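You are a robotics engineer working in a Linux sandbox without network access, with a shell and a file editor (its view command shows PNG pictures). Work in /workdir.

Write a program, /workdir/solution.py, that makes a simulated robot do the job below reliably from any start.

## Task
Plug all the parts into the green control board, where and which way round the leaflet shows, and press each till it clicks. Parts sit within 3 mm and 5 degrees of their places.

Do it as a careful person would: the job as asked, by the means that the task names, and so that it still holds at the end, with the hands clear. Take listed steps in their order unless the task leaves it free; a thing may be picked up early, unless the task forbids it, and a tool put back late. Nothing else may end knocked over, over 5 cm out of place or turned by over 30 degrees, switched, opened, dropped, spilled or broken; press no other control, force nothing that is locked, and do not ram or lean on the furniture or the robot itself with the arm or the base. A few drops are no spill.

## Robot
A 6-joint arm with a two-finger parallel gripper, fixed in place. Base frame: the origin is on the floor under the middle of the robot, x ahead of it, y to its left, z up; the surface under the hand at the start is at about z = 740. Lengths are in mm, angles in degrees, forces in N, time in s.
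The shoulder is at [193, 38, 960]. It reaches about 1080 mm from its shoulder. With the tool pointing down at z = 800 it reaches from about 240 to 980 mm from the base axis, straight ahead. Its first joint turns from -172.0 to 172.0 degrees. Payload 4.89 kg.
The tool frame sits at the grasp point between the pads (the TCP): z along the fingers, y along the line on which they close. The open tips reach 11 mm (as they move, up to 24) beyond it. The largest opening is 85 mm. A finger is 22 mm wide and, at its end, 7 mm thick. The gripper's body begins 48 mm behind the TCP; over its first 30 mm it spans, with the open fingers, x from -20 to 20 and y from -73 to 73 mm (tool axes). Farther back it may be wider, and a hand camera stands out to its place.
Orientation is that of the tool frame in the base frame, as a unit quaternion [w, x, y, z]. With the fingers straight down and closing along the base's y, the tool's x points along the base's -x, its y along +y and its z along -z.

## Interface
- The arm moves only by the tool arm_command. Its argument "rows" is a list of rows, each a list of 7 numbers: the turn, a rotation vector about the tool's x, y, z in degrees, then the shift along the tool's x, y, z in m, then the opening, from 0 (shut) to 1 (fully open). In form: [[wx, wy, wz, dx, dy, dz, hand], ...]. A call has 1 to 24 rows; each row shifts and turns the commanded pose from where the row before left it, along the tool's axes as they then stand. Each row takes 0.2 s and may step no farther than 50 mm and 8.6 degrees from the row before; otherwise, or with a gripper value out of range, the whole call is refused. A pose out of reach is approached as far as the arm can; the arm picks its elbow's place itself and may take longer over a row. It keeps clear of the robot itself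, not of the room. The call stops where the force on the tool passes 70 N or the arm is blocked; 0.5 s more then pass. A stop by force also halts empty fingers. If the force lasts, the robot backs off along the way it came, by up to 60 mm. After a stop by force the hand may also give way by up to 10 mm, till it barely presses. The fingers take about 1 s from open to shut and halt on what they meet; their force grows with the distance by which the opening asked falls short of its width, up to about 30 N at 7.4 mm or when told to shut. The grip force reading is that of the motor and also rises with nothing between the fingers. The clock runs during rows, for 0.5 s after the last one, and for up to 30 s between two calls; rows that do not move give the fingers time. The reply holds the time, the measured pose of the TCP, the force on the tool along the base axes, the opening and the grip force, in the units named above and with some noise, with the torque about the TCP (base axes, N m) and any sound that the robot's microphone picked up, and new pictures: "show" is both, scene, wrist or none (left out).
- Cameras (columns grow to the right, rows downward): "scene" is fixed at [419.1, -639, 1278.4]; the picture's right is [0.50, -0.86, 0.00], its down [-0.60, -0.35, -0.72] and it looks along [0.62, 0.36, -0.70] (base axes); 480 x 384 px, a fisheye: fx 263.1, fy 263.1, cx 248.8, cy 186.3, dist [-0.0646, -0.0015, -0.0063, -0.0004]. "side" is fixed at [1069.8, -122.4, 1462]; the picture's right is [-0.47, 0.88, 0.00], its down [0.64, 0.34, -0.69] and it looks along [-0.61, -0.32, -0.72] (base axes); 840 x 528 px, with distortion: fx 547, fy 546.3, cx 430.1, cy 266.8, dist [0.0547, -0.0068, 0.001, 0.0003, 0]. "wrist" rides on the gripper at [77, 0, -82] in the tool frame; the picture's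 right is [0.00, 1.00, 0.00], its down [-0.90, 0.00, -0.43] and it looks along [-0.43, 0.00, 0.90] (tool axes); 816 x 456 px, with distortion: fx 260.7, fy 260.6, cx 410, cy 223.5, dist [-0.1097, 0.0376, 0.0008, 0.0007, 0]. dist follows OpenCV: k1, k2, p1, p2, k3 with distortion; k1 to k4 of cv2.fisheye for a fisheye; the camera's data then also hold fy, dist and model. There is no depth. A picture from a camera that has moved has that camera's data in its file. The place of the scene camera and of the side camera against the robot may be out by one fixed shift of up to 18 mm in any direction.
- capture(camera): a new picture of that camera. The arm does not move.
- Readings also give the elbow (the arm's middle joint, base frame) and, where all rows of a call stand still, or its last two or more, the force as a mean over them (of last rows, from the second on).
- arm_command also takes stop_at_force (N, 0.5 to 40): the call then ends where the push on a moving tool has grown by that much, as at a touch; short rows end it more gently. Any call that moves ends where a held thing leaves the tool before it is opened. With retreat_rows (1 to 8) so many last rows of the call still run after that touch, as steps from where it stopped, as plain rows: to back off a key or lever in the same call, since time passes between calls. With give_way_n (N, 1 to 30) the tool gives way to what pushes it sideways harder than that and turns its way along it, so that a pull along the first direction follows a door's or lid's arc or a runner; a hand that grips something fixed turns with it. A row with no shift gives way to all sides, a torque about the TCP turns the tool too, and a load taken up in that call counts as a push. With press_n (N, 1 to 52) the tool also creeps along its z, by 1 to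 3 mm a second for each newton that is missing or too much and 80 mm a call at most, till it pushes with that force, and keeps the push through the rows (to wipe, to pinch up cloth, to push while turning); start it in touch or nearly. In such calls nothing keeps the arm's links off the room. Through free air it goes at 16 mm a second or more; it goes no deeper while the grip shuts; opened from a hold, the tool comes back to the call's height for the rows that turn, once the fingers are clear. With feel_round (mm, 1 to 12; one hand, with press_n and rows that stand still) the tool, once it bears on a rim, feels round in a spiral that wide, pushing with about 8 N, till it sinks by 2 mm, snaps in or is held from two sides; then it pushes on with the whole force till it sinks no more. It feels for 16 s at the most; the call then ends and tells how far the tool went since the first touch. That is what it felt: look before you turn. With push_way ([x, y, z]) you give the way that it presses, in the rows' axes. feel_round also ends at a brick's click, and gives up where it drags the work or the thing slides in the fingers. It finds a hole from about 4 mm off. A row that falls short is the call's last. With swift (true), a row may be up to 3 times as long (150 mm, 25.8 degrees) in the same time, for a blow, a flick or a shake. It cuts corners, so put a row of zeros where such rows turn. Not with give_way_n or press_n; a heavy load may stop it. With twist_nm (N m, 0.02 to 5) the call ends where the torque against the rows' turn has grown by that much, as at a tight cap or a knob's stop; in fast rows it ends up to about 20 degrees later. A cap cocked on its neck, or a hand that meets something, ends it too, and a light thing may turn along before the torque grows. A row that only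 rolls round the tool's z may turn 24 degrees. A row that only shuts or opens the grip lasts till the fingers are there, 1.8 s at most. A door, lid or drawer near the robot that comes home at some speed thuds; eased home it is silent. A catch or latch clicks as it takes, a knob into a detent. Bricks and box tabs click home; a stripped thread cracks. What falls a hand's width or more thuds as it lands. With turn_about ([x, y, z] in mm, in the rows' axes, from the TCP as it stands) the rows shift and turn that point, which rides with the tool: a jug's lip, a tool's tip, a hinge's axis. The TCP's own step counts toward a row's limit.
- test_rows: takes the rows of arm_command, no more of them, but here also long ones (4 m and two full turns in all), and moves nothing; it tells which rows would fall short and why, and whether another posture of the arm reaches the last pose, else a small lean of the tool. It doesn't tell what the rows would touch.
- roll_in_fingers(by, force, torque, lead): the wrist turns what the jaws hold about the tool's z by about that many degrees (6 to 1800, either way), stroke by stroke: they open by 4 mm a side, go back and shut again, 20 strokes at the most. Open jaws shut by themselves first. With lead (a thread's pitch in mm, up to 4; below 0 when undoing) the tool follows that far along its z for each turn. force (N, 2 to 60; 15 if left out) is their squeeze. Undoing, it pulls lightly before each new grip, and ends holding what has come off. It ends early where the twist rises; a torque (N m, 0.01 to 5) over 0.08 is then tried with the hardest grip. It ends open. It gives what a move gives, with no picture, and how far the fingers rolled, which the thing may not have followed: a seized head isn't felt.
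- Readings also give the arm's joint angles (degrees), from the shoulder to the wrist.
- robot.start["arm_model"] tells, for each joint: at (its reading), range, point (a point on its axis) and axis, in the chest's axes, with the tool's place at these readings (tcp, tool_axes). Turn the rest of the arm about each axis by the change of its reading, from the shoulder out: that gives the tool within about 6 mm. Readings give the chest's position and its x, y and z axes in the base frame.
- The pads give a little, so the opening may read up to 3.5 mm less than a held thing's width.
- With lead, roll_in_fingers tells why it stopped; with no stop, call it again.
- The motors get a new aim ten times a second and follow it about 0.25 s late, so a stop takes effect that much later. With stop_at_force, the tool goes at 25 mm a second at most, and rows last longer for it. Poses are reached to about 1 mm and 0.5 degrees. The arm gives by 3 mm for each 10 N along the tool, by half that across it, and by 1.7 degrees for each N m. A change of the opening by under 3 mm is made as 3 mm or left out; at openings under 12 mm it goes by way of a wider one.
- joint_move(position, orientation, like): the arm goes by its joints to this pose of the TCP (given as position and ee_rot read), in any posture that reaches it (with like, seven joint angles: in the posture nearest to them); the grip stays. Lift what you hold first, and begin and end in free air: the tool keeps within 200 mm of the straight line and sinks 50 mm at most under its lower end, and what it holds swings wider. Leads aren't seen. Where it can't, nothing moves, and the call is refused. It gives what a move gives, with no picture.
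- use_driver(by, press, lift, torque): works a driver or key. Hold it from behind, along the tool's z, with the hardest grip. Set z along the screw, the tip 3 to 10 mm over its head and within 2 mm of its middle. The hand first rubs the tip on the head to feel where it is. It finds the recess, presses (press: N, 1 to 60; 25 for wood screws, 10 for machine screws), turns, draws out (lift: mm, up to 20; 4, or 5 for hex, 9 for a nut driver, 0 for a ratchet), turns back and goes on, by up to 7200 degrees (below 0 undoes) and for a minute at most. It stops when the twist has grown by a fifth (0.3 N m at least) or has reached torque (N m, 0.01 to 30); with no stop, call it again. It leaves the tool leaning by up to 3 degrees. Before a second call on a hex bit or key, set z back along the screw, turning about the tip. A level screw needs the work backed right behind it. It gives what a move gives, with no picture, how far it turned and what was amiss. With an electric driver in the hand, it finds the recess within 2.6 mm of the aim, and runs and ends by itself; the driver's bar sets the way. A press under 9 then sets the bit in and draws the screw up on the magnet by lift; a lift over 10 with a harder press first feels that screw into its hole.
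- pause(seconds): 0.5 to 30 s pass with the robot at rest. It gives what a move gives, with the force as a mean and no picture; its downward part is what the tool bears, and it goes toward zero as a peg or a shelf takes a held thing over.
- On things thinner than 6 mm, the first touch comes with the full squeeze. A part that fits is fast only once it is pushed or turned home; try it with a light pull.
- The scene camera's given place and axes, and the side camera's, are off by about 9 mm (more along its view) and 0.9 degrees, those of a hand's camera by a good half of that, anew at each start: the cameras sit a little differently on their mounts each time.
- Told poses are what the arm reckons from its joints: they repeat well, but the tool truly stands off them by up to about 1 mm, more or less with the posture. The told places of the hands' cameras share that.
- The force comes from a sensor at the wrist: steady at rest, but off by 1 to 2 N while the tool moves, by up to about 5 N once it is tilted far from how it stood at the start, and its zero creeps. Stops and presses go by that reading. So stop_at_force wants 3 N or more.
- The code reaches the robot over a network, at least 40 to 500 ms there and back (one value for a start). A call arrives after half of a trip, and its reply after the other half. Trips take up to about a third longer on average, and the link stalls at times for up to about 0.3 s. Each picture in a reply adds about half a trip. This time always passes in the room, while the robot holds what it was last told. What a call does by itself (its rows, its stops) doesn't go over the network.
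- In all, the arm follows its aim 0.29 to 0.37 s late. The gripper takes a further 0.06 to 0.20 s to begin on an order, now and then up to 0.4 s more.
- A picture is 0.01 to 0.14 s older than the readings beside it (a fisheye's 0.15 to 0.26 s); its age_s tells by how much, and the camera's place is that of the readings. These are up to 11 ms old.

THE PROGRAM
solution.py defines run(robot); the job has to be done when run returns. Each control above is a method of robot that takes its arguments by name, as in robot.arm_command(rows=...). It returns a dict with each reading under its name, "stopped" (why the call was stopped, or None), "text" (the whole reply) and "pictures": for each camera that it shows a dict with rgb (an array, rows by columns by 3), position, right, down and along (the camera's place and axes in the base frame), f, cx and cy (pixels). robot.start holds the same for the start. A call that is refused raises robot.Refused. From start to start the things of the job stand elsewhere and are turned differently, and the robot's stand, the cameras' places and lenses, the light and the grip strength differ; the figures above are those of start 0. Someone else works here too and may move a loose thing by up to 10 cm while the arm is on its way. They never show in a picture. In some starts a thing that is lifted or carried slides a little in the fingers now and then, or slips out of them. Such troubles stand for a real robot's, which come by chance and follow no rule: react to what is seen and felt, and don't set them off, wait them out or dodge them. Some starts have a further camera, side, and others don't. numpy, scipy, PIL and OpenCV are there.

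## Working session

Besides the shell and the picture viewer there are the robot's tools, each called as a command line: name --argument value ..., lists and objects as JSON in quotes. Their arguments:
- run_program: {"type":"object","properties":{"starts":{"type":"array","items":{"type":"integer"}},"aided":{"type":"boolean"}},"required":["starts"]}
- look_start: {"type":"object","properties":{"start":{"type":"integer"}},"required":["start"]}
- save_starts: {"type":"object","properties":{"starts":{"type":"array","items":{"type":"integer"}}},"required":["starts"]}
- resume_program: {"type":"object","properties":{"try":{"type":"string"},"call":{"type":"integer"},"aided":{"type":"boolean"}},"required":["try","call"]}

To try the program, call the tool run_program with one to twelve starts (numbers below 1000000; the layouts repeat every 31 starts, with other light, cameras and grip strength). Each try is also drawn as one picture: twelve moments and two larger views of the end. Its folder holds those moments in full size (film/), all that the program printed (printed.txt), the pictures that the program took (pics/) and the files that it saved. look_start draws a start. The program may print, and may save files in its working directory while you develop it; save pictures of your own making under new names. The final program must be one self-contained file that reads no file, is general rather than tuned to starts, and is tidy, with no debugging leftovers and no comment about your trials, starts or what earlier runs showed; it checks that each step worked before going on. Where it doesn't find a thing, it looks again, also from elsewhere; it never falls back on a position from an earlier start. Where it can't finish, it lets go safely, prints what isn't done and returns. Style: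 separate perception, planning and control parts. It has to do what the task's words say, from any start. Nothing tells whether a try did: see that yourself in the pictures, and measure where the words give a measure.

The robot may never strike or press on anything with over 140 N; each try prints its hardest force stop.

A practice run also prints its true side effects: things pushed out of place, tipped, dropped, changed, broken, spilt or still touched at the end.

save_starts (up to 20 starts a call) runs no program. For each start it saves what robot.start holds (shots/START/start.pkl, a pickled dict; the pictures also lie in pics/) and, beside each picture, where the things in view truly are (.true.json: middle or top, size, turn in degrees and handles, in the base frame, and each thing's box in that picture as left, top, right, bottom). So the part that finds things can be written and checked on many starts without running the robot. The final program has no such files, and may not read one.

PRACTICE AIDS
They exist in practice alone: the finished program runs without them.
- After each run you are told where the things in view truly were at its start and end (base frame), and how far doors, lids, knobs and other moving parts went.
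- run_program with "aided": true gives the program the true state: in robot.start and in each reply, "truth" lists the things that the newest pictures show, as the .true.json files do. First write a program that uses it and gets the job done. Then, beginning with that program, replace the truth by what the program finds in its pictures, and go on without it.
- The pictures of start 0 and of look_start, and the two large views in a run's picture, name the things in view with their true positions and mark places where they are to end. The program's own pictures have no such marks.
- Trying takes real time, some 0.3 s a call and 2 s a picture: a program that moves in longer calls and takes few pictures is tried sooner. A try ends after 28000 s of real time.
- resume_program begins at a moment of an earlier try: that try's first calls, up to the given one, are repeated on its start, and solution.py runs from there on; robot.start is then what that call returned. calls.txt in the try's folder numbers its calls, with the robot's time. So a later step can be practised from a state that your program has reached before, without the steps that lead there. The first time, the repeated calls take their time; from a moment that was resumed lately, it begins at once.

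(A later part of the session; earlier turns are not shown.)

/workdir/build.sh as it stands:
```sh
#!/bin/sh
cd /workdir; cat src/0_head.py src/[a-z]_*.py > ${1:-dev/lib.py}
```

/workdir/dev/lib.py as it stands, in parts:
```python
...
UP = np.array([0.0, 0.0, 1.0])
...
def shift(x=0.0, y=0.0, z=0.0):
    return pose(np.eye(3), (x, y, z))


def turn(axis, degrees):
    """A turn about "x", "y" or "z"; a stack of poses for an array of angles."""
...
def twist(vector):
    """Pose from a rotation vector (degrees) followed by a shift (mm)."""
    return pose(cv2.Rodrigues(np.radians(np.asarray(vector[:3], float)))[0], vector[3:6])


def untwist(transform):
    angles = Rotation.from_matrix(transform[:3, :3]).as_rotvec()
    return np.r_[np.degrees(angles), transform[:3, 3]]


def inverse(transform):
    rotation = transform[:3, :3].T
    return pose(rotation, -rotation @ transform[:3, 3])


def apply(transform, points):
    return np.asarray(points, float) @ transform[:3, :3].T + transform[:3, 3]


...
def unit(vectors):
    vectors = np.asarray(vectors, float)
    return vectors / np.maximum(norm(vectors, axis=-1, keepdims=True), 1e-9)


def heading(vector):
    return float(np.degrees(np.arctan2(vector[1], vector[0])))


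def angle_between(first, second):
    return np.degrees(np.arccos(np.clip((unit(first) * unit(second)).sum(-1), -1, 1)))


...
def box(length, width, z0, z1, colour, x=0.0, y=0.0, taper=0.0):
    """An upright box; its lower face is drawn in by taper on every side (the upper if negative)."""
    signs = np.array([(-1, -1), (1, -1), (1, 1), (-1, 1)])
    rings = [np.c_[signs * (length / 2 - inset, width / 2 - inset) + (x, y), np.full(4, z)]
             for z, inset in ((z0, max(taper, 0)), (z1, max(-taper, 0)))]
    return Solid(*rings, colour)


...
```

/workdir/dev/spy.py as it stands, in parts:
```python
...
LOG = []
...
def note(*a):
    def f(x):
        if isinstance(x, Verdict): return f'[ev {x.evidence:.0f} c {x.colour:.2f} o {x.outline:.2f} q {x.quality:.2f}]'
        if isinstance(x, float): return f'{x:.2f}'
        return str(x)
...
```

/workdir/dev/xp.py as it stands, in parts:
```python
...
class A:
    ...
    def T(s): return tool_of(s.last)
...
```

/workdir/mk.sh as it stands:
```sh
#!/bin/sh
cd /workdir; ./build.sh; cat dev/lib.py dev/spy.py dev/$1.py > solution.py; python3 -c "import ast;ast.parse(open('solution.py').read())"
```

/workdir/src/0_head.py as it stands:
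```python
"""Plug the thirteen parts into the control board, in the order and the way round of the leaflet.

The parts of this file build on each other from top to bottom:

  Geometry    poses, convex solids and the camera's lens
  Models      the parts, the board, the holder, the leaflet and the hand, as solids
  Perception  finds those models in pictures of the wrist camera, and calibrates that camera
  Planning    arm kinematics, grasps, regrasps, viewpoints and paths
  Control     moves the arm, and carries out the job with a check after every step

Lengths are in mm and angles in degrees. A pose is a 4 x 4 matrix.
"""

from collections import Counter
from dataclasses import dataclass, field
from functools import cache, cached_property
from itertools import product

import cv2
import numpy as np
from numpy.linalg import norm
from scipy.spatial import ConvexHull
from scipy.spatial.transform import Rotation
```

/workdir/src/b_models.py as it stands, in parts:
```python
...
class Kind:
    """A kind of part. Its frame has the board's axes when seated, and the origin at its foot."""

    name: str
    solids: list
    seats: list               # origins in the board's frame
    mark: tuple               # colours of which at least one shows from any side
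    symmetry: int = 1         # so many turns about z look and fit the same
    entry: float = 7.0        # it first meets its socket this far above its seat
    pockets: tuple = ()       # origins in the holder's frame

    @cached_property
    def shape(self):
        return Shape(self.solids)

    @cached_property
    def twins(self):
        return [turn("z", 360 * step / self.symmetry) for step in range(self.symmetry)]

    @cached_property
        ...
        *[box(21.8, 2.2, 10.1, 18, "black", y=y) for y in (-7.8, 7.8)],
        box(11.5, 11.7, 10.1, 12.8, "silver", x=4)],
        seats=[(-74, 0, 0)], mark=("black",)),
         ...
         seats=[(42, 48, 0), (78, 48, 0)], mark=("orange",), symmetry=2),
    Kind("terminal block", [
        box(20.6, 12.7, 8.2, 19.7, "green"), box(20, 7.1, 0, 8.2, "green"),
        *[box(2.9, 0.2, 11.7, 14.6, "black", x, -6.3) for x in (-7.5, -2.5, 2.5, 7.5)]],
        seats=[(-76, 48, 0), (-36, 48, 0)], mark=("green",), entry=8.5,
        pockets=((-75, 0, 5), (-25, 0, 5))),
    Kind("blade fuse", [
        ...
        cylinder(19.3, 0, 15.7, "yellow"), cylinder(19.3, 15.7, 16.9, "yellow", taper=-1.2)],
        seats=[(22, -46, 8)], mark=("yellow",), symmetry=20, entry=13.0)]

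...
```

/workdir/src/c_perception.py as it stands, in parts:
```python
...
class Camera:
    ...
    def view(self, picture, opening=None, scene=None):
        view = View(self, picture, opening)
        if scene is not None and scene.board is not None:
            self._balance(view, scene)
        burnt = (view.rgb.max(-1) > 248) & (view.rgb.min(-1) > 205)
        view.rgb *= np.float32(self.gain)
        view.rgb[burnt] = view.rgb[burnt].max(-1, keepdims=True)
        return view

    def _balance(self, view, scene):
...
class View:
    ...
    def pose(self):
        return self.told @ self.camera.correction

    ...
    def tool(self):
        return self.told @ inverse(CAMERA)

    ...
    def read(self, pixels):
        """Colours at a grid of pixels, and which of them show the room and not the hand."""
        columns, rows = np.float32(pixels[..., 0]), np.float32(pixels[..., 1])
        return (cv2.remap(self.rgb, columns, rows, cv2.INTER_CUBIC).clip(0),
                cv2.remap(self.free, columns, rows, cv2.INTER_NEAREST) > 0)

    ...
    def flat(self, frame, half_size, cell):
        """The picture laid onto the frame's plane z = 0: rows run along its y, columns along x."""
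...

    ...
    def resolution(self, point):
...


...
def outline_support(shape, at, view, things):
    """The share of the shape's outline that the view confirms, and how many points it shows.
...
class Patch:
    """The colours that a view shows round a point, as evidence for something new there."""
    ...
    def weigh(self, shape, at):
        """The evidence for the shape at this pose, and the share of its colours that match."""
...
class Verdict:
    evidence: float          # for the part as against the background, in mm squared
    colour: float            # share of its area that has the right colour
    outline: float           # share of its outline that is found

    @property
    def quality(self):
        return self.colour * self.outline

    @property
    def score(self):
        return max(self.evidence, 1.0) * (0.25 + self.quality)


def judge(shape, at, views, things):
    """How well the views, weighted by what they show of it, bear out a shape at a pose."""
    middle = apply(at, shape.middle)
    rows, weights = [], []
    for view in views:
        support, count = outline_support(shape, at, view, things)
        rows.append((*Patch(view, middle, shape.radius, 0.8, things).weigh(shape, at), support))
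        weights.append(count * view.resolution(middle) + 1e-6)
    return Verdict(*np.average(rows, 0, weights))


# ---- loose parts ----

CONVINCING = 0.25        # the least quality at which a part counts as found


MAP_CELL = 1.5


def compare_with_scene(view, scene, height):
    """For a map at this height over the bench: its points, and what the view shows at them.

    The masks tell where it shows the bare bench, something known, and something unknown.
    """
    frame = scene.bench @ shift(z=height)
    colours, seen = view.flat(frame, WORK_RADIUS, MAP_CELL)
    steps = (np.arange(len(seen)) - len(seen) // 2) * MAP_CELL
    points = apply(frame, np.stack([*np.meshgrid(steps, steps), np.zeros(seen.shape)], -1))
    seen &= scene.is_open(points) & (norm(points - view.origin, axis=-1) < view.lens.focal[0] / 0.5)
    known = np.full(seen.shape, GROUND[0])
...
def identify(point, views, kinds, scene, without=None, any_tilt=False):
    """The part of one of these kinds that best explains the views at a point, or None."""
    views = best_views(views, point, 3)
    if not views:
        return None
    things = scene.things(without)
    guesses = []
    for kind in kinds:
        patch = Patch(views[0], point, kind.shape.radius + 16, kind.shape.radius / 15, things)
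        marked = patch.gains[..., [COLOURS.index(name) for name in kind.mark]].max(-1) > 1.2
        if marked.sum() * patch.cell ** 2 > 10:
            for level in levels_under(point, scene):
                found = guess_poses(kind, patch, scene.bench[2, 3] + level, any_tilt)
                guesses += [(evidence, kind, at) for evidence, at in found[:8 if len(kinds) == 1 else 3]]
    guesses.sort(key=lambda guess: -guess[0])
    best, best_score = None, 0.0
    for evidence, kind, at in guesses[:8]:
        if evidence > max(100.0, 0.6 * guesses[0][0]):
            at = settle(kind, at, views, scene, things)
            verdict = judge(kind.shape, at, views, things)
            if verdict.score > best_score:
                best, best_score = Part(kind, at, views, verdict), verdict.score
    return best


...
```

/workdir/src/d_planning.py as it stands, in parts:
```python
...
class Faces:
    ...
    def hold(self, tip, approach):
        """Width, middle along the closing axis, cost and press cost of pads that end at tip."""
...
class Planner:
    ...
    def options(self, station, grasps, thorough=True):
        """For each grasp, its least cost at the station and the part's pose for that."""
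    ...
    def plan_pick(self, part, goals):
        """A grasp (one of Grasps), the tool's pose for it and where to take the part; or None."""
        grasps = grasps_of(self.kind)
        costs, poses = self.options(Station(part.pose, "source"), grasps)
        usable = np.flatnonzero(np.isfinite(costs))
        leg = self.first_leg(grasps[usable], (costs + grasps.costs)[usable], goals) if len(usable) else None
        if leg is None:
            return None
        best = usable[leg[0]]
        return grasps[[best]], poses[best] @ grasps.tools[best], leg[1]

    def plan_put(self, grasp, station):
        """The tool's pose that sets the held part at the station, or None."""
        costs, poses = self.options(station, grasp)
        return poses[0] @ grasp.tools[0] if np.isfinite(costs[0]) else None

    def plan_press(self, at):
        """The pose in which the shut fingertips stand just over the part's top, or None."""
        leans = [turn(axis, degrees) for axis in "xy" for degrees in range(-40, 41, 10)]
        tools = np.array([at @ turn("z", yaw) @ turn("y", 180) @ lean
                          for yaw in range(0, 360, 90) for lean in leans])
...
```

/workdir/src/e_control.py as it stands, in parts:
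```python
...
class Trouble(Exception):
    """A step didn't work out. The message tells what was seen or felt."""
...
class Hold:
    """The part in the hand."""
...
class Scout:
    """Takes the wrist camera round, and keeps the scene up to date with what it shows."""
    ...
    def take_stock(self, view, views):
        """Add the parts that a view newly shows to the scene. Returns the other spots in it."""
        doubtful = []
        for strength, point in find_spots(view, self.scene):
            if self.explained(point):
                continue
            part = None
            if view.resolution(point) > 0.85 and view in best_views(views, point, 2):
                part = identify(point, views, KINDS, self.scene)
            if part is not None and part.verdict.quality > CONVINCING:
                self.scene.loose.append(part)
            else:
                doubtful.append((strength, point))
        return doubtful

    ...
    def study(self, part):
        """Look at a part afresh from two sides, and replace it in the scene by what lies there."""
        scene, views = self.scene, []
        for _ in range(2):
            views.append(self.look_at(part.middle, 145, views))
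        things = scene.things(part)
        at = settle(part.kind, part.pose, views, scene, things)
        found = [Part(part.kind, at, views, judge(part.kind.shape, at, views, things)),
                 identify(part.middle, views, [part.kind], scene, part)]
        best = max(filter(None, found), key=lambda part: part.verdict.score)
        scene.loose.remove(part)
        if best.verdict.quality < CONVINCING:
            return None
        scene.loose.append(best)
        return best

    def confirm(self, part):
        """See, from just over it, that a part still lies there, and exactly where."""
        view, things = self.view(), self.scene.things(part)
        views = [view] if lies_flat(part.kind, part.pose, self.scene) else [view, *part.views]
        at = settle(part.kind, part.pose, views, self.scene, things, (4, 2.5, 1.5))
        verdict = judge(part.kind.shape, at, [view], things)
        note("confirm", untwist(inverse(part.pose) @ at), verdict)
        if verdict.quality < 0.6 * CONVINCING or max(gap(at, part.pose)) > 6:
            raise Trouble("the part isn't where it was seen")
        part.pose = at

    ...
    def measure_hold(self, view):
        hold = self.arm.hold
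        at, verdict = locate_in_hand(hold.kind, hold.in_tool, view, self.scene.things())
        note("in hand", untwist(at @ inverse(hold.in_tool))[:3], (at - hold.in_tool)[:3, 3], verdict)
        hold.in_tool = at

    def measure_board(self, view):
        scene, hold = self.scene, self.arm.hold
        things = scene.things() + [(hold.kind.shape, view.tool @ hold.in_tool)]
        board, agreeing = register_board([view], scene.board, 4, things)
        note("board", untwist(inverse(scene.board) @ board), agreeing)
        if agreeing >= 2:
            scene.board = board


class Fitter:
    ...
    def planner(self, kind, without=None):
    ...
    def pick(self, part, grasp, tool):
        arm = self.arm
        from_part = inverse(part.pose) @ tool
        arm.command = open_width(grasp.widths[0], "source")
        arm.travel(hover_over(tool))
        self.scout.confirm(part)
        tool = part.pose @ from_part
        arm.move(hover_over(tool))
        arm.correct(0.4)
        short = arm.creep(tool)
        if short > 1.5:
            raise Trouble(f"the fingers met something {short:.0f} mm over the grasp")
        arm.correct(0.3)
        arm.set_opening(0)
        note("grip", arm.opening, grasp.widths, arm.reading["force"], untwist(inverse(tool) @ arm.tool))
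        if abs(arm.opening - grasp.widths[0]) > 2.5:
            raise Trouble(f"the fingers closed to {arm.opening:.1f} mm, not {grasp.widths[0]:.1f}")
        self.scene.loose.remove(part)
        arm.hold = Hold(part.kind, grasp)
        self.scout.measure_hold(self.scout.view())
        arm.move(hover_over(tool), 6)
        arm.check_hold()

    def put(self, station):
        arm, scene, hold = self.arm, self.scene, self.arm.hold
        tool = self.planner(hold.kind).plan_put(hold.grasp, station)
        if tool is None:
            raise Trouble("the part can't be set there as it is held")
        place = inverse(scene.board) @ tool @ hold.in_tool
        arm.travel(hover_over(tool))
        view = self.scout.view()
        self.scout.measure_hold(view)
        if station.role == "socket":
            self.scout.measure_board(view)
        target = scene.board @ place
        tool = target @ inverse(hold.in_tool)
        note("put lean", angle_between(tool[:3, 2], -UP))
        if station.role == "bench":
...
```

View /workdir/pics/m.png

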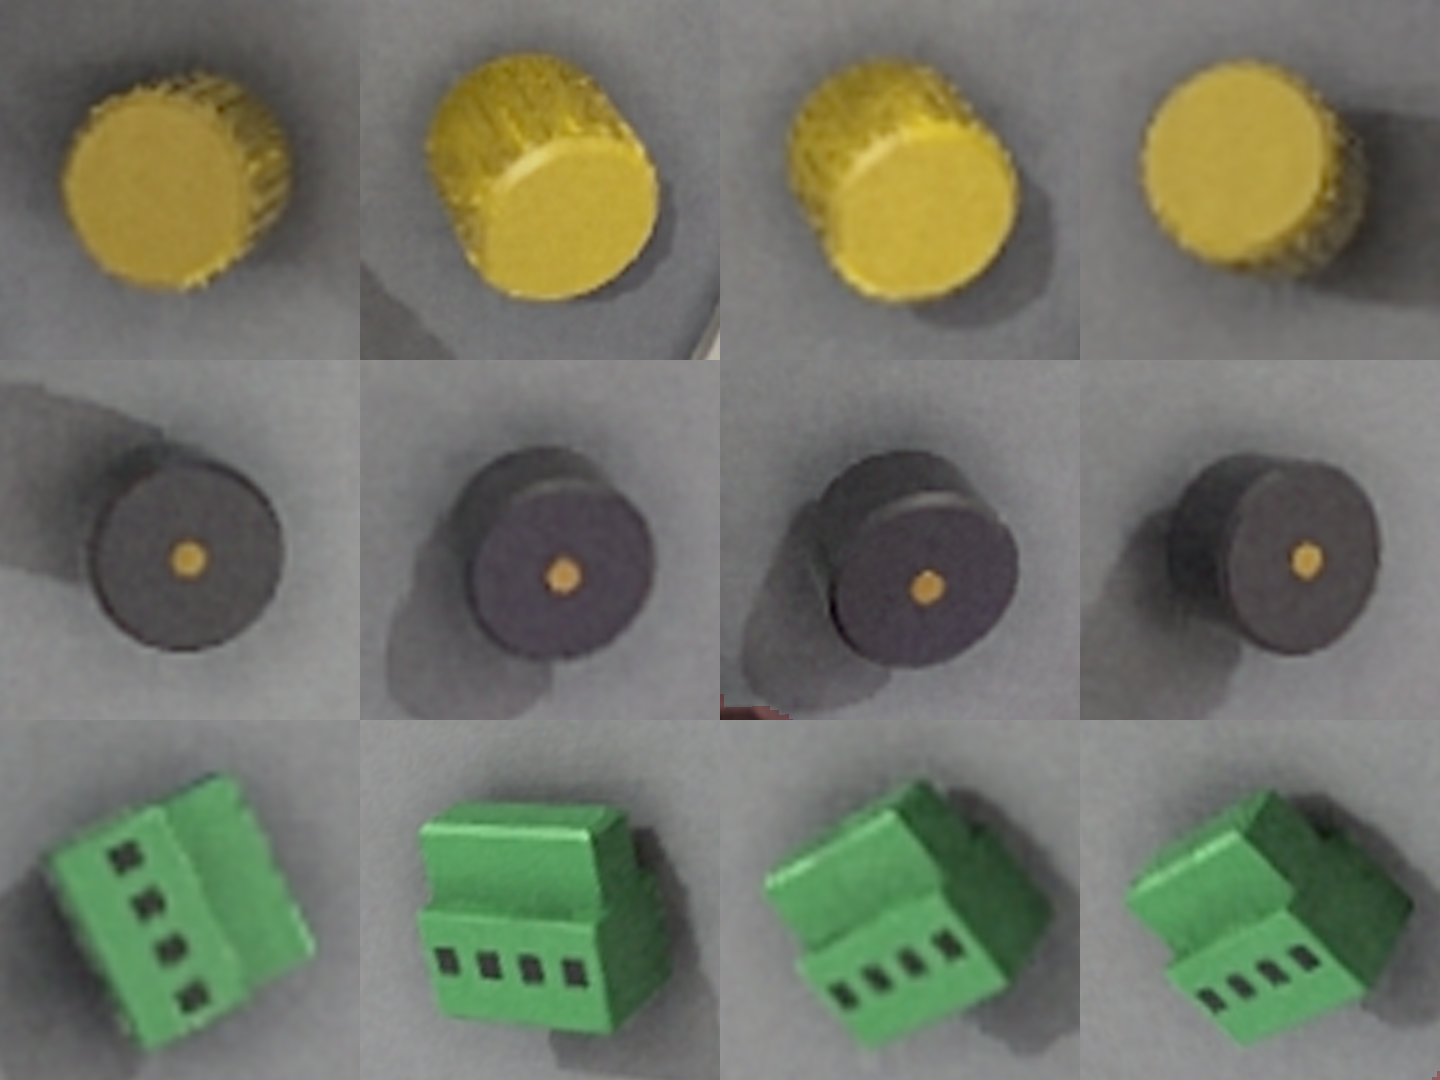

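```bash
cd /workdir && python3 - <<'EOF'
p='src/b_models.py'; s=open(p).read()
s=s.replace('''    pockets: tuple = ()       # origins in the holder's frame
''','''    pockets: tuple = ()       # origins in the holder's frame
    holes: tuple = ()         # (frame with z out of the face, width) of holes that tell its sides apart
''')
s=s.replace('''box(11.5, 11.7, 10.1, 12.8, "silver", x=4)''','''box(13.8, 11.7, 10.1, 12.8, "silver", x=5.1)''')
s=s.replace('''    Kind("terminal block", [
        box(20.6, 12.7, 8.2, 19.7, "green"), box(20, 7.1, 0, 8.2, "green"),
        *[box(2.9, 0.2, 11.7, 14.6, "black", x, -6.3) for x in (-7.5, -2.5, 2.5, 7.5)]],
        seats=[(-76, 48, 0), (-36, 48, 0)], mark=("green",), entry=8.5,
        pockets=((-75, 0, 5), (-25, 0, 5))),''','''    Kind("terminal block", [box(20.6, 12.7, 8.2, 19.7, "green"), box(20, 7.1, 0, 8.2, "green")],
         seats=[(-76, 48, 0), (-36, 48, 0)], mark=("green",), entry=8.5,
         pockets=((-75, 0, 5), (-25, 0, 5)),
         holes=[(shift(x, -6.4, 13.1) @ turn("x", 90), 2.7) for x in (-7.5, -2.5, 2.5, 7.5)]),''')
s=s.replace('''mark=("yellow",), symmetry=20, entry=13.0)]''','''mark=("yellow",), symmetry=20, entry=13.0,
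        holes=[(turn("x", 180), 6.0)])]''')
open(p,'w').write(s)

p='src/c_perception.py'; s=open(p).read()
s=s.replace('''    outline: float           # share of its outline that is found

    @property
    def quality(self):
        return self.colour * self.outline

    @property
    def score(self):
        return max(self.evidence, 1.0) * (0.25 + self.quality)


def judge(shape, at, views, things):
    """How well the views, weighted by what they show of it, bear out a shape at a pose."""
    middle = apply(at, shape.middle)
    rows, weights = [], []
    for view in views:
        support, count = outline_support(shape, at, view, things)
        rows.append((*Patch(view, middle, shape.radius, 0.8, things).weigh(shape, at), support))
        weights.append(count * view.resolution(middle) + 1e-6)
    return Verdict(*np.average(rows, 0, weights))
''','''    outline: float           # share of its outline that is found
    holes: float             # 1 if its holes show, -1 if they should and don't, 0 if out of sight

    @property
    def quality(self):
        return self.colour * self.outline

    @property
    def convincing(self):
        return self.quality > 0.24 and self.evidence > 180

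    @property
    def score(self):
        return max(self.evidence, 1.0) * (0.25 + self.quality) * (1 + 0.4 * self.holes)


def hole_support(holes, at, view):
    """From 1 if the holes that face the view look darker than their rims, to -1 if they don't."""
    supports = []
    for frame, width in holes:
        frame = at @ frame
        if unit(view.origin - frame[:3, 3]) @ frame[:3, 2] > 0.45:
            colours, seen = view.flat(frame, width, width / 5)
            if seen.all():
                level = colours.mean(-1)
                supports.append(np.interp(level[3:-3, 3:-3].min() / np.percentile(level, 75), (0.7, 0.9), (1, -1)))
    return sum(supports) / max(len(holes), 1)


def judge(shape, at, views, things, holes=()):
    """How well the views, weighted by what they show of it, bear out a shape at a pose."""
    middle = apply(at, shape.middle)
    rows, weights = [], []
    for view in views:
        support, count = outline_support(shape, at, view, things)
        patch = Patch(view, middle, shape.radius, 0.8, things)
        rows.append((*patch.weigh(shape, at), support, hole_support(holes, at, view)))
        weights.append(count * view.resolution(middle) + 1e-6)
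    return Verdict(*np.average(rows, 0, weights))
''')
s=s.replace('''CONVINCING = 0.25         # the least quality at which a part counts as found


''','')
s=s.replace('''            verdict = judge(kind.shape, at, views, things)
            if verdict.score > best_score:''','''            verdict = judge(kind.shape, at, views, things, kind.holes)
            if verdict.score > best_score:''')
open(p,'w').write(s)

p='src/d_planning.py'; s=open(p).read()
s=s.replace('''        best = usable[leg[0]]
        return grasps[[best]], poses[best] @ grasps.tools[best], leg[1]

    def plan_put(self, grasp, station):
        """The tool's pose that sets the held part at the station, or None."""
        costs, poses = self.options(station, grasp)
        return poses[0] @ grasp.tools[0] if np.isfinite(costs[0]) else None
''','''        best = usable[leg[0]]
        return grasps[[best]], poses[best] @ grasps.tools[best], self.plan_put(grasps[[best]], [leg[1]])

    def plan_put(self, grasp, stations):
        """The best of the stations for a part that is held so, turned to suit the hand; or None."""
        best, least = None, np.inf
        for station in stations:
            (cost,), (at,) = self.options(station, grasp)
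            if cost + station.cost < least:
                best, least = replace(station, pose=at), cost + station.cost
        return best
''')
open(p,'w').write(s)
p='src/0_head.py'; s=open(p).read()
s=s.replace("import dataclass, field","import dataclass, field, replace")
open(p,'w').write(s)

p='src/e_control.py'; s=open(p).read()
s=s.replace("part.verdict.quality > CONVINCING","part.verdict.convincing")
s=s.replace("if best.verdict.quality < CONVINCING:","if not best.verdict.convincing:")
s=s.replace("verdict.quality < 0.6 * CONVINCING","verdict.quality < 0.15")
s=s.replace("judge(part.kind.shape, at, views, things)),","judge(part.kind.shape, at, views, things, part.kind.holes)),")
s=s.replace('''        hold.in_tool = at

    def measure_board''','''
    def measure_board''')
s=s.replace('''        arm.hold = Hold(part.kind, grasp)
''','''        arm.hold = Hold(part.kind, grasp)
        arm.hold.in_tool = twist(untwist(inverse(arm.tool) @ tool) * (0, 1, 0, 1, 0, 1)) @ arm.hold.in_tool
''')
s=s.replace('''        tool = self.planner(hold.kind).plan_put(hold.grasp, station)
        if tool is None:
            raise Trouble("the part can't be set there as it is held")
        place = inverse(scene.board) @ tool @ hold.in_tool
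''','''        tool = station.pose @ inverse(hold.in_tool)
        place = inverse(scene.board) @ station.pose
''')
open(p,'w').write(s)
EOF
grep -n CONVINCING src/*.py
python3 - <<'EOF'
p='/workdir/dev/spy.py'; s=open(p).read()
s=s.replace("q {x.quality:.2f}]'","q {x.quality:.2f} h {x.holes:.1f}]'")
s=s.replace("    return v\nScout.view","""    if self.arm.hold is not None and self.arm.robot.truth:
        h = self.arm.hold; mid = apply(v.tool @ h.in_tool, h.kind.shape.middle)
        c = [t for t in self.arm.robot.truth if t['name'] == h.kind.name and 'centre' in t]
        if c:
            t = min(c, key=lambda t: norm(t['centre'] - mid)); T = v.tool @ h.in_tool
            print(f'  v{len(LOG) - 1} TRUE-held d(tool)', (t['centre'] - mid) @ v.tool[:3, :3], 'tilt', t.get('tilt'), f'vs {angle_between(T[:3, 2], UP):.1f} yaw', t.get('yaw'), f'vs {heading(T[:3, 0]):.1f}')
    return v
Scout.view""")
open(p,'w').write(s)
EOF
./mk.sh m_all; grep -n truth dev/e1.py dev/xp.py | head
```

```text
src/c_perception.py:531:CONVINCING = 0.25        # the least quality at which a part counts as found
```

```bash
cd /workdir && sed -i '/^CONVINCING/,+2d' src/c_perception.py && sed -n 524,536p src/c_perception.py && ./mk.sh m_all && grep -rn "truth" runs/00*/solution.py | head -5; cat > dev/mem.sh <<'EOF'
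#!/bin/sh
while true; do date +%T; free -m | sed -n 2p; ps -eo rss,pcpu,cmd --sort=-rss | head -4 | cut -c1-150; sleep 120; done
EOF
chmod +x dev/mem.sh; (setsid dev/mem.sh > /tmp/mem.log 2>&1 &)
```

```text
        rows.append((*patch.weigh(shape, at), support, hole_support(holes, at, view)))
        weights.append(count * view.resolution(middle) + 1e-6)
    return Verdict(*np.average(rows, 0, weights))


# ---- loose parts ----

MAP_CELL = 1.5


def compare_with_scene(view, scene, height):
    """For a map at this height over the bench: its points, and what the view shows at them.

runs/004_start0/solution.py:51:    print(robot.start.get('truth'))
runs/006_start0/solution.py:74:    tr=robot.start['truth']
runs/006_start0/solution.py:76:    lf=[t for t in a.snap('over')['truth'] if 'leaflet' in t['name']][0]
```

```bash
cd /workdir && sed -n 72,78p runs/006_start0/solution.py; head -c 600 runs/004_start0/printed.txt
```

```text
def run(robot):
    a=Arm(robot)
    tr=robot.start['truth']
    a.go(pose(DOWN,[640,-450,1000]))
    lf=[t for t in a.snap('over')['truth'] if 'leaflet' in t['name']][0]
    def goyaw(T,yaw):
        nonlocal cur
/workdir/runs/004_start0 ['.link', 'solution.py', 'printed.txt', 'pics'] True
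[{'name': 'carrier board', 'centre': [656.0, -517.0, 759.0], 'size': [220.0, 160.0, 38.0], 'yaw': -173.0, 'tilt': 0, 'foot_top_z': [740.0, 778.0]}, {'name': 'processor module', 'centre': [451.0, -514.0, 749.0], 'size': [48.0, 20.0, 18.0], 'yaw': 1.0, 'tilt': 0, 'foot_top_z': [740.0, 758.0]}, {'name': 'motor driver', 'centre': [385.0, -300.0, 751.0], 'size': [24.0, 18.0, 21.0], 'yaw': 58.0, 'tilt': 0, 'foot_top_z': [740.0, 761.0]}, {'name': 'motor driver', 'centre': [448.0, -558.0, 751.0], 'size': [24.0, 18.0, 21.0], 
```

run_program --starts '[0,3,5,8]' --aided true

```text
start 0: the program ran to its end; ended at 948 s after 463 calls; force stops 0; side effects: none; picture: runs/012_start0/film.png
truly, at the start (base frame, mm): carrier board middle [656.0, -517.0, 759.0], turned -173.0 degrees; processor module middle [451.0, -514.0, 749.0], turned 1.0 degrees; motor driver middle [385.0, -300.0, 751.0], turned 58.0 degrees; motor driver middle [448.0, -558.0, 751.0], turned 5.0 degrees; radio module middle [632.0, -294.0, 749.0], turned -60.0 degrees; relay middle [499.0, -564.0, 748.0], turned -149.0 degrees; relay middle [455.0, -349.0, 748.0], turned -121.0 degrees; terminal block middle [425.0, -420.0, 746.0], turned -64.0 degrees; terminal block middle [829.0, -357.0, 746.0], turned -14.0 degrees; blade fuse middle [481.0, -425.0, 743.0], turned 94.0 degrees; display module middle [845.0, -512.0, 749.0], turned 103.0 degrees; buzzer middle [428.0, -298.0, 749.0], turned 80.0 degrees; distance sensor middle [790.0, -291.0, 747.0], turned -137.0 degrees; speed knob middle [462.0, -608.0, 748.0], turned -5.0 degrees; yellow plug middle [180.0, -366.0, 766.0], turned 0.0 degrees; blue plug middle [180.0, -406.0, 766.0], turned 0.0 degrees
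truly, at the end (base frame, mm): carrier board middle [654.0, -516.0, 759.0], turned -173.0 degrees; processor module middle [669.0, -514.0, 767.0], turned -173.0 degrees; motor driver middle [614.0, -520.0, 768.0], turned -173.0 degrees; motor driver middle [577.0, -525.0, 768.0], turned -173.0 degrees; radio module middle [728.0, -507.0, 771.0], turned -173.0 degrees; relay middle [509.0, -617.0, 748.0], turned -160.0 degrees; relay middle [618.0, -568.0, 769.0], turned 6.0 degrees; terminal block middle [735.0, -555.0, 768.0], turned 7.0 degrees; terminal block middle [695.0, -559.0, 768.0], turned 7.0 degrees; blade fuse middle [655.0, -562.0, 774.0], turned -174.0 degrees; display module middle [677.0, -469.0, 767.0], turned -173.0 degrees; buzzer middle [726.0, -461.0, 766.0], turned -2.0 degrees; distance sensor middle [579.0, -478.0, 772.0], turned -173.0 degrees; speed knob middle [462.0, -608.0, 748.0], turned -5.0 degrees; parts holder middle [640.0, -356.0, 748.0], turned -180.0 degrees; control board leaflet middle [596.0, -742.0, 873.0], turned 177.0 degrees
an 0.02
  v98 confirm [-0.01 -0.02 -4.65  0.12 -0.26  0.06] [ev 548 c 0.73 o 0.83 q 0.60 h 0.0]
  v98 grip 18.80 [18.72] [0.3, 0.9, -0.2] [-0.25 -0.22 -0.16 -0.05 -0.19  0.02]
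  v99 TRUE-held d(tool) [-0.62 -0.04  0.4 ] tilt 0 vs 0.3 yaw 80.0 vs 88.2
  v99 in hand [-0.   1.6 -0. ] [ 0.33 -0.06  0.14] [ev 1319 c 0.85 o 0.55 q 0.47 h 0.0]
  v100 TRUE-held d(tool) [-0.37  0.23  1.41] tilt 0 vs 0.3 yaw -2.0 vs 6.4
  v100 in hand [-0.01 -0.87  0.02] [-0.38 -0.07 -0.11] [ev 455 c 0.82 o 0.78 q 0.64 h 0.0]
  v100 board [ 0.    0.    0.08  0.19  0.12 -0.8 ] 6
  v100 put lean 0.22
  v101 TRUE-held d(tool) [-0.22  0.19  1.46] tilt 0 vs 0.4 yaw -2.0 vs 6.4
   #413 t855.0 {'press_n': 36.0, 'feel_round': 2.5} heard=snap went=[-0.9, 0.4, -9.1] F=[-1.3, 3.0, 3.2] w=18.5 :: stopped in row 2: it sank and bears again, or is held from two sides; the commanded pose is now the 
  v101 pressed True [-0.29 -0.46  0.83 -0.45  0.47 -7.27] base [-0.5   0.42 -7.27]
  v102 TRUE-held d(tool) [ 0.37 -0.21 -6.52] tilt 0 vs 0.6 yaw -2.0 vs 7.2
== distance sensor call 418 t 861.7
  v104 plan distance sensor [ev 3637 c 0.76 o 0.88 q 0.67 h 0.0] [-0.  1. -0.] socket [44.99] [1.28] [1.66] lean 55.05
  v105 confirm [-0.02  0.07  0.06  0.03 -0.4  -0.34] [ev 3962 c 0.79 o 0.88 q 0.70 h 0.0]
  v105 grip 44.80 [44.99] [-0.7, 1.0, 5.1] [ 0.15  0.23  0.21  0.84  0.51 -0.02]
  v106 TRUE-held d(tool) [-0.1  -0.64  0.31] tilt 90 vs 89.9 yaw -137.0 vs -136.9
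  v106 in hand [-0.02  1.76  0.06] [ 0.51  0.08 -0.04] [ev 3009 c 0.65 o 0.86 q 0.56 h 0.0]
  v107 TRUE-held d(tool) [1.54 0.12 1.39] tilt 1 vs 0.2 yaw -173.0 vs -173.6
  v107 in hand [-0.04 -1.12  0.07] [-0.21  0.1   0.47] [ev -91 c 0.02 o 0.62 q 0.01 h 0.0]
  v107 board [0. 0. 0. 0. 0. 0.] 0
  v107 put lean 34.77
  v108 TRUE-held d(tool) [ 0.76 -0.39  1.02] tilt 1 vs 0.3 yaw -173.0 vs -173.6
   #445 t910.9 {'press_n': 36.0, 'feel_round': 2.5} heard=snap went=[-0.1, -0.9, -8.1] F=[-2.7, 4.0, 3.6] w=44.8 :: stopped in row 2: it sank and bears again, or is held from two sides; the commanded pose is now the 
  v108 pressed True [-3.36  0.04  0.46  0.48 -0.59  0.05] base [-0.55  0.54  0.05]
  v109 TRUE-held d(tool) [-0.17  0.26  0.46] tilt 0 vs 3.3 yaw -173.0 vs -173.1
== speed knob call 450 t 917.4
  v111 plan speed knob [ev 1458 c 0.79 o 0.79 q 0.62 h 0.0] [-0. -0.  1.] socket [19.22] [0.95] [0.47] lean 0.15
  v112 confirm [ 0.07 -0.08  8.19 -0.04 -0.47 -0.79] [ev 1558 c 0.78 o 0.78 q 0.60 h 0.0]
speed knob: the part isn't where it was seen
cpu 144

start 3: the program ran to its end; ended at 252 s after 111 calls; force stops 0; side effects: none; picture: runs/012_start3/film.png
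truly, at the start (base frame, mm): carrier board middle [446.0, 640.0, 759.0], turned -90.0 degrees; processor module middle [445.0, 841.0, 749.0], turned 35.0 degrees; motor driver middle [397.0, 786.0, 751.0], turned -161.0 degrees; motor driver middle [309.0, 443.0, 751.0], turned 6.0 degrees; radio module middle [294.0, 785.0, 749.0], turned -139.0 degrees; relay middle [228.0, 608.0, 748.0], turned 87.0 degrees; relay middle [221.0, 654.0, 748.0], turned -172.0 degrees; terminal block middle [272.0, 500.0, 746.0], turned 22.0 degrees; terminal block middle [245.0, 725.0, 746.0], turned 116.0 degrees; blade fuse middle [286.0, 849.0, 743.0], turned 138.0 degrees; display module middle [225.0, 814.0, 749.0], turned 161.0 degrees; buzzer middle [492.0, 788.0, 749.0], turned -89.0 degrees; distance sensor middle [422.0, 475.0, 747.0], turned 97.0 degrees; speed knob middle [506.0, 465.0, 748.0], turned -26.0 degrees; parts holder middle [306.0, 640.0, 748.0], turned -90.0 degrees; blue lead middle [376.0, 282.0, 748.0]
truly, at the end (base frame, mm): carrier board middle [446.0, 640.0, 759.0], turned -90.0 degrees; processor module middle [446.0, 655.0, 767.0], turned -90.0 degrees; motor driver middle [446.0, 600.0, 768.0], turned -90.0 degrees; motor driver middle [446.0, 562.0, 769.0], turned -90.0 degrees; radio module middle [294.0, 785.0, 749.0], turned -139.0 degrees; relay middle [228.0, 608.0, 748.0], turned 87.0 degrees; relay middle [221.0, 654.0, 748.0], turned -172.0 degrees; terminal block middle [272.0, 500.0, 746.0], turned 22.0 degrees; terminal block middle [245.0, 725.0, 746.0], turned 116.0 degrees; blade fuse middle [286.0, 849.0, 743.0], turned 138.0 degrees; display module middle [225.0, 814.0, 749.0], turned 161.0 degrees; buzzer middle [492.0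, 788.0, 749.0], turned -89.0 degrees; distance sensor middle [422.0, 475.0, 747.0], turned 97.0 degrees; speed knob middle [506.0, 465.0, 748.0], turned -26.0 degrees; parts holder middle [306.0, 640.0, 748.0], turned -90.0 degrees; control board leaflet middle [676.0, 632.0, 873.0], turned -93.0 degrees
-0.23] [ev 23 c 0.38 o 0.53 q 0.20 h 0.0]
  v18 board [ 0.    0.    0.   -0.07  0.19  0.09] 7
  v18 put lean 4.96
  v19 TRUE-held d(tool) [-0.85 -0.63 -0.26] tilt 0 vs 0.1 yaw -90.0 vs -89.8
   #54 t160.6 {'press_n': 36.0, 'feel_round': 2.5} heard=snap went=[-0.5, 0.3, -4.5] F=[-0.5, -2.2, 2.5] w=19.6 :: stopped in row 2: it sank and bears again, or is held from two sides; the commanded pose is now the 
  v19 pressed True [-0.    0.09 -0.15  0.04  0.06 -0.57] base [ 0.06 -0.04 -0.57]
  v20 TRUE-held d(tool) [-0.65  0.3  -0.16] tilt 0 vs 0.1 yaw -90.0 vs -89.9
== motor driver call 59 t 167.1
  v22 plan motor driver [ev 697 c 0.65 o 0.69 q 0.45 h 0.0] [-0.  0.  1.] socket [23.7] [0.55] [0.28] lean 0.04
  v23 confirm [-0.12 -0.02 -0.57 -0.09 -0.21 -0.46] [ev 651 c 0.60 o 0.77 q 0.46 h 0.0]
  v23 grip 22.00 [23.7] [-0.2, 1.4, 2.4] [ 0.16 -0.06  0.07  0.09  0.12 -0.83]
  v24 TRUE-held d(tool) [-0.63  0.04 -0.25] tilt 0 vs 0.2 yaw -161.0 vs -161.3
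  v24 in hand [-0.08  0.51  0.02] [-0.14 -0.16 -0.21] [ev 540 c 0.52 o 0.51 q 0.27 h 0.0]
  v25 TRUE-held d(tool) [-0.82 -0.37  0.07] tilt 0 vs 0.4 yaw -90.0 vs -90.0
  v25 in hand [-0.12  3.01  0.1 ] [ 0.55 -0.13 -0.21] [ev 335 c 0.64 o 0.43 q 0.28 h 0.0]
  v25 board [ 0.    0.   -0.01  0.07 -0.46  0.44] 9
  v25 put lean 0.06
  v26 TRUE-held d(tool) [-1.01 -0.5  -0.12] tilt 0 vs 0.4 yaw -90.0 vs -90.0
   #86 t214.6 {'press_n': 36.0, 'feel_round': 2.5} heard=snap went=[0.1, -0.5, -1.0] F=[-2.1, -2.7, 2.6] w=22.0 :: stopped in row 2: it sank and bears again, or is held from two sides; the commanded pose is now the 
  v26 pressed True [-0.52  0.34 -0.45  0.12 -0.21 -0.43] base [-0.21 -0.12 -0.43]
  v27 TRUE-held d(tool) [-0.5  -0.46  0.5 ] tilt 1 vs 0.9 yaw -90.0 vs -90.2
== motor driver call 91 t 220.6
  v29 plan motor driver [ev 559 c 0.68 o 0.77 q 0.53 h 0.0] [-0.  0.  1.] socket [17.8] [0.58] [0.37] lean 0.08
  v30 confirm [-0.03  0.05  0.35 -0.01  0.08  0.01] [ev 266 c 0.57 o 0.79 q 0.45 h 0.0]
  v30 grip 17.20 [17.8] [-0.4, -0.2, 1.0] [0.04 0.04 0.25 0.64 0.19 0.44]
  v31 TRUE-held d(tool) [-0.69 -0.68  0.23] tilt 1 vs 0.2 yaw 7.0 vs 6.7
  v31 in hand [ 0.06  0.77 -0.25] [ 0.09 -0.03 -0.1 ] [ev 247 c 0.61 o 0.76 q 0.47 h 0.0]
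   #111 t252.0 {} heard=None went=None F=[-0.1, 0.6, -0.2] w=0.0 :: stopped in row 16: the held thing left the tool; the commanded pose is now the measured one
motor driver: the arm was stopped: stopped in row 16: the held thing left the tool; the commanded pose is now the measured one
cpu 66

start 5: the program crashed; ended at 220 s after 74 calls; force stops 0; side effects: none; picture: runs/012_start5/film.png
truly, at the start (base frame, mm): carrier board middle [690.0, -534.0, 759.0], turned -179.0 degrees; processor module middle [717.0, -344.0, 749.0], turned 23.0 degrees; motor driver middle [443.0, -380.0, 751.0], turned -146.0 degrees; motor driver middle [642.0, -355.0, 751.0], turned -176.0 degrees; radio module middle [837.0, -404.0, 749.0], turned 84.0 degrees; relay middle [505.0, -691.0, 748.0], turned 39.0 degrees; relay middle [821.0, -348.0, 748.0], turned -98.0 degrees; terminal block middle [504.0, -523.0, 746.0], turned 59.0 degrees; terminal block middle [489.0, -347.0, 746.0], turned 53.0 degrees; blade fuse middle [899.0, -395.0, 743.0], turned -94.0 degrees; display module middle [845.0, -564.0, 749.0], turned 96.0 degrees; buzzer middle [855.0, -467.0, 749.0], turned -131.0 degrees; distance sensor middle [537.0, -407.0, 747.0], turned 120.0 degrees; speed knob middle [562.0, -653.0, 748.0], turned 16.0 degrees; blue plug middle [230.0, -496.0, 766.0], turned 0.0 degrees; blue plug middle [230.0, -456.0, 766.0], turned 0.0 degrees
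truly, at the end (base frame, mm): carrier board middle [690.0, -534.0, 759.0], turned -179.0 degrees; processor module middle [717.0, -344.0, 749.0], turned 23.0 degrees; motor driver middle [443.0, -380.0, 751.0], turned -146.0 degrees; motor driver middle [642.0, -355.0, 751.0], turned -176.0 degrees; radio module middle [837.0, -404.0, 749.0], turned 84.0 degrees; relay middle [505.0, -691.0, 748.0], turned 39.0 degrees; relay middle [821.0, -348.0, 748.0], turned -98.0 degrees; terminal block middle [504.0, -523.0, 746.0], turned 59.0 degrees; terminal block middle [489.0, -347.0, 746.0], turned 53.0 degrees; blade fuse middle [899.0, -395.0, 743.0], turned -94.0 degrees; display module middle [845.0, -564.0, 749.0], turned 96.0 degrees; buzzer middle [855.0, -467.0, 749.0], turned -131.0 degrees; distance sensor middle [537.0, -407.0, 747.0], turned 120.0 degrees; speed knob middle [562.0, -653.0, 748.0], turned 16.0 degrees; parts holder middle [690.0, -406.0, 748.0], turned -180.0 degrees; yellow lead middle [333.0, -396.0, 748.0]
.66  758.04] views 33 t 197.8
processor module  [ 717. -344.  749.] up [-0. -0.  1.] q 0.29 ev 2135
motor driver      [ 642. -356.  751.] up [-0. -0.  1.] q 0.40 ev 274
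motor driver      [ 443. -381.  750.] up [-0. -0.  1.] q 0.30 ev 267
radio module      [ 837. -405.  749.] up [-0.  1. -0.] q 0.48 ev 457
relay             [ 505. -692.  748.] up [-0.  1.  0.] q 0.49 ev 1422
relay             [ 821. -348.  748.] up [-0.  1.  0.] q 0.33 ev 1074
terminal block    [ 504. -524.  746.] up [ 0. -1.  0.] q 0.52 ev 1457
terminal block    [ 489. -348.  747.] up [-0. -1.  0.] q 0.49 ev 1398
blade fuse        [ 900. -396.  742.] up [-0.  1. -0.] q 0.29 ev 681
display module    [ 845. -564.  750.] up [0.01 0.01 1.  ] q 0.49 ev 2305
buzzer            [ 825. -412.  749.] up [-0.95  0.31  0.  ] q 0.34 ev 607
buzzer            [ 856. -467.  748.] up [0. 0. 1.] q 0.45 ev 446
distance sensor   [ 537. -407.  747.] up [-0.  1. -0.] q 0.57 ev 3107
speed knob        [ 563. -653.  749.] up [-0.  0.  1.] q 0.55 ev 1469
missing []
== processor module call 69 t 197.8
processor module: no grasp was found
cpu 64
Traceback (most recent call last):
  File "solution.py", line 1667, in follow
    self.reading = self.robot.arm_command(rows=rows[first:first + MAX_ROWS], **options)
                   ~~~~~~~~~~~~~~~~~~~~~~^^^^^^^^^^^^^^^^^^^^^^^^^^^^^^^^^^^^^^^^^^^^^^
  File "solution.py", line 2032, in arm_command
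    r = s._r.arm_command(**k); s.n += 1
Refused: 1.0705882352941176 is not a number from 0 to 1

The above exception was the direct cause of the following exception:

Traceback (most recent call last):
  File "solution.py", line 2084, in run
    fitter.arm.move(hover_over(fitter.arm.aim))
    ~~~~~~~~~~~~~~~^^^^^^^^^^^^^^^^^^^^^^^^^^^^
  File "solution.py", line 1684, in move
    if not self.follow(self.line(self.aim, goal, step)):
           ~~~~~~~~~~~^^^^^^^^^^^^^^^^^^^^^^^^^^^^^^^^^
  File "solution.py", line 1669, in follow
    raise Trouble(f"a move was refused: {refusal}") from refusal
<run_path>.Trouble: a move was refused: 1.0705882352941176 is not a number from 0 to 1

start 8: the program ran to its end; ended at 807 s after 427 calls; force stops 0; side effects: none; picture: runs/012_start8/film.png
truly, at the start (base frame, mm): carrier board middle [778.0, -482.0, 759.0], turned 176.0 degrees; processor module middle [726.0, -302.0, 749.0], turned 177.0 degrees; motor driver middle [572.0, -345.0, 751.0], turned -47.0 degrees; motor driver middle [590.0, -301.0, 751.0], turned -23.0 degrees; radio module middle [933.0, -401.0, 749.0], turned -75.0 degrees; relay middle [605.0, -517.0, 748.0], turned 170.0 degrees; relay middle [512.0, -545.0, 748.0], turned -113.0 degrees; terminal block middle [509.0, -361.0, 746.0], turned 68.0 degrees; terminal block middle [955.0, -293.0, 746.0], turned -120.0 degrees; blade fuse middle [579.0, -402.0, 743.0], turned -167.0 degrees; display module middle [897.0, -334.0, 749.0], turned 173.0 degrees; buzzer middle [717.0, -626.0, 749.0], turned 115.0 degrees; distance sensor middle [825.0, -277.0, 747.0], turned -133.0 degrees; speed knob middle [498.0, -476.0, 748.0], turned 95.0 degrees
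truly, at the end (base frame, mm): carrier board middle [778.0, -482.0, 759.0], turned 176.0 degrees; processor module middle [793.0, -483.0, 767.0], turned 177.0 degrees; motor driver middle [700.0, -476.0, 768.0], turned 176.0 degrees; motor driver middle [738.0, -479.0, 768.0], turned 176.0 degrees; radio module middle [852.0, -487.0, 771.0], turned 176.0 degrees; relay middle [733.0, -527.0, 769.0], turned -4.0 degrees; relay middle [697.0, -524.0, 769.0], turned -4.0 degrees; terminal block middle [850.0, -535.0, 768.0], turned -5.0 degrees; terminal block middle [811.0, -532.0, 768.0], turned -5.0 degrees; blade fuse middle [587.0, -401.0, 743.0], turned -166.0 degrees; display module middle [809.0, -440.0, 767.0], turned 176.0 degrees; buzzer middle [717.0, -626.0, 749.0], turned 115.0 degrees; distance sensor middle [711.0, -432.0, 772.0], turned 176.0 degrees; speed knob middle [498.0, -476.0, 748.0], turned 95.0 degrees; parts holder middle [740.0, -356.0, 748.0], turned -180.0 degrees; control board leaflet middle [713.0, -776.0, 873.0], turned 174.0 degrees
 -0.12  0.16] [-0.35  0.05 -0.26] [ev 1892 c 0.63 o 0.74 q 0.47 h 0.0]
  v84 TRUE-held d(tool) [-0.34  0.48 -0.98] tilt 1 vs 0.3 yaw 176.0 vs 175.6
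  v84 in hand [-0.11  0.04  0.13] [-0.24  0.03 -0.37] [ev 829 c 0.63 o 0.72 q 0.45 h 0.0]
  v84 board [ 0.    0.    0.03 -0.19  0.06  0.08] 10
  v84 put lean 5.19
  v85 TRUE-held d(tool) [-0.36  0.61 -0.98] tilt 0 vs 0.2 yaw 176.0 vs 175.6
   #370 t700.6 {'press_n': 36.0, 'feel_round': 2.5} heard=snap went=[-0.4, 0.3, -1.3] F=[0.2, -0.4, 3.6] w=30.0 :: stopped in row 2: it sank and bears again, or is held from two sides; the commanded pose is now the 
  v85 pressed True [ 0.34  0.91 -0.17 -0.24 -0.13 -0.78] base [ 0.25  0.11 -0.78]
  v86 TRUE-held d(tool) [-0.39  0.79 -1.55] tilt 0 vs 0.9 yaw 176.0 vs 175.4
== buzzer call 375 t 706.4
  v88 plan buzzer [ev 1093 c 0.82 o 0.74 q 0.61 h 0.0] [0. 0. 1.] socket [18.72] [1.19] [0.59] lean 9.96
  v89 confirm [ -0.04   0.04 -10.73  -0.17  -0.07   0.27] [ev 1036 c 0.79 o 0.63 q 0.49 h 0.0]
buzzer: the part isn't where it was seen
== distance sensor call 382 t 722.8
  v91 plan distance sensor [ev 3922 c 0.81 o 0.87 q 0.70 h 0.0] [-0.  1. -0.] socket [44.99] [0.89] [1.63] lean 45.13
  v92 confirm [-0.04  0.25  0.18  0.26 -0.69 -0.99] [ev 892 c 0.54 o 0.82 q 0.44 h 0.0]
  v92 grip 44.70 [44.99] [-0.3, -0.1, 3.2] [ 0.1  -0.38 -0.07 -0.19 -0.66  0.09]
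  v93 TRUE-held d(tool) [-0.28  1.02 -1.97] tilt 90 vs 90.0 yaw -133.0 vs -133.1
  v93 in hand [-0.05  7.92  0.13] [ 2.54 -0.06  2.42] [ev 49 c 0.70 o 0.72 q 0.50 h 0.0]
  v94 TRUE-held d(tool) [ 0.72 -0.21 -1.21] tilt 0 vs 0.3 yaw 176.0 vs 175.6
  v94 in hand [-0.01  1.86  0.08] [ 0.02 -0.27  0.33] [ev 325 c 0.66 o 0.50 q 0.33 h 0.0]
  v94 board [ 0.    0.   -0.05 -0.    0.31  0.74] 3
  v94 put lean 44.62
  v95 TRUE-held d(tool) [ 0.06  0.05 -0.7 ] tilt 0 vs 0.2 yaw 175.0 vs 175.1
   #409 t771.1 {'press_n': 36.0, 'feel_round': 2.5} heard=snap went=[0.4, -0.5, -6.1] F=[0.1, 3.1, 5.7] w=44.7 :: stopped in row 2: it sank and bears again, or is held from two sides; the commanded pose is now the 
  v95 pressed True [-0.57  0.26  0.14 -0.08  0.19 -1.01] base [ 0.06 -0.2  -1.01]
  v96 TRUE-held d(tool) [ 0.22 -0.12 -1.05] tilt 0 vs 0.5 yaw 176.0 vs 175.8
== speed knob call 414 t 777.2
  v98 plan speed knob [ev 1468 c 0.79 o 0.76 q 0.60 h 0.0] [-0. -0.  1.] socket [19.22] [0.95] [0.47] lean 0.13
  v99 confirm [ 0.12 -0.04 12.12  0.39 -0.55 -0.24] [ev 1548 c 0.78 o 0.79 q 0.62 h 0.0]
speed knob: the part isn't where it was seen
cpu 116
```

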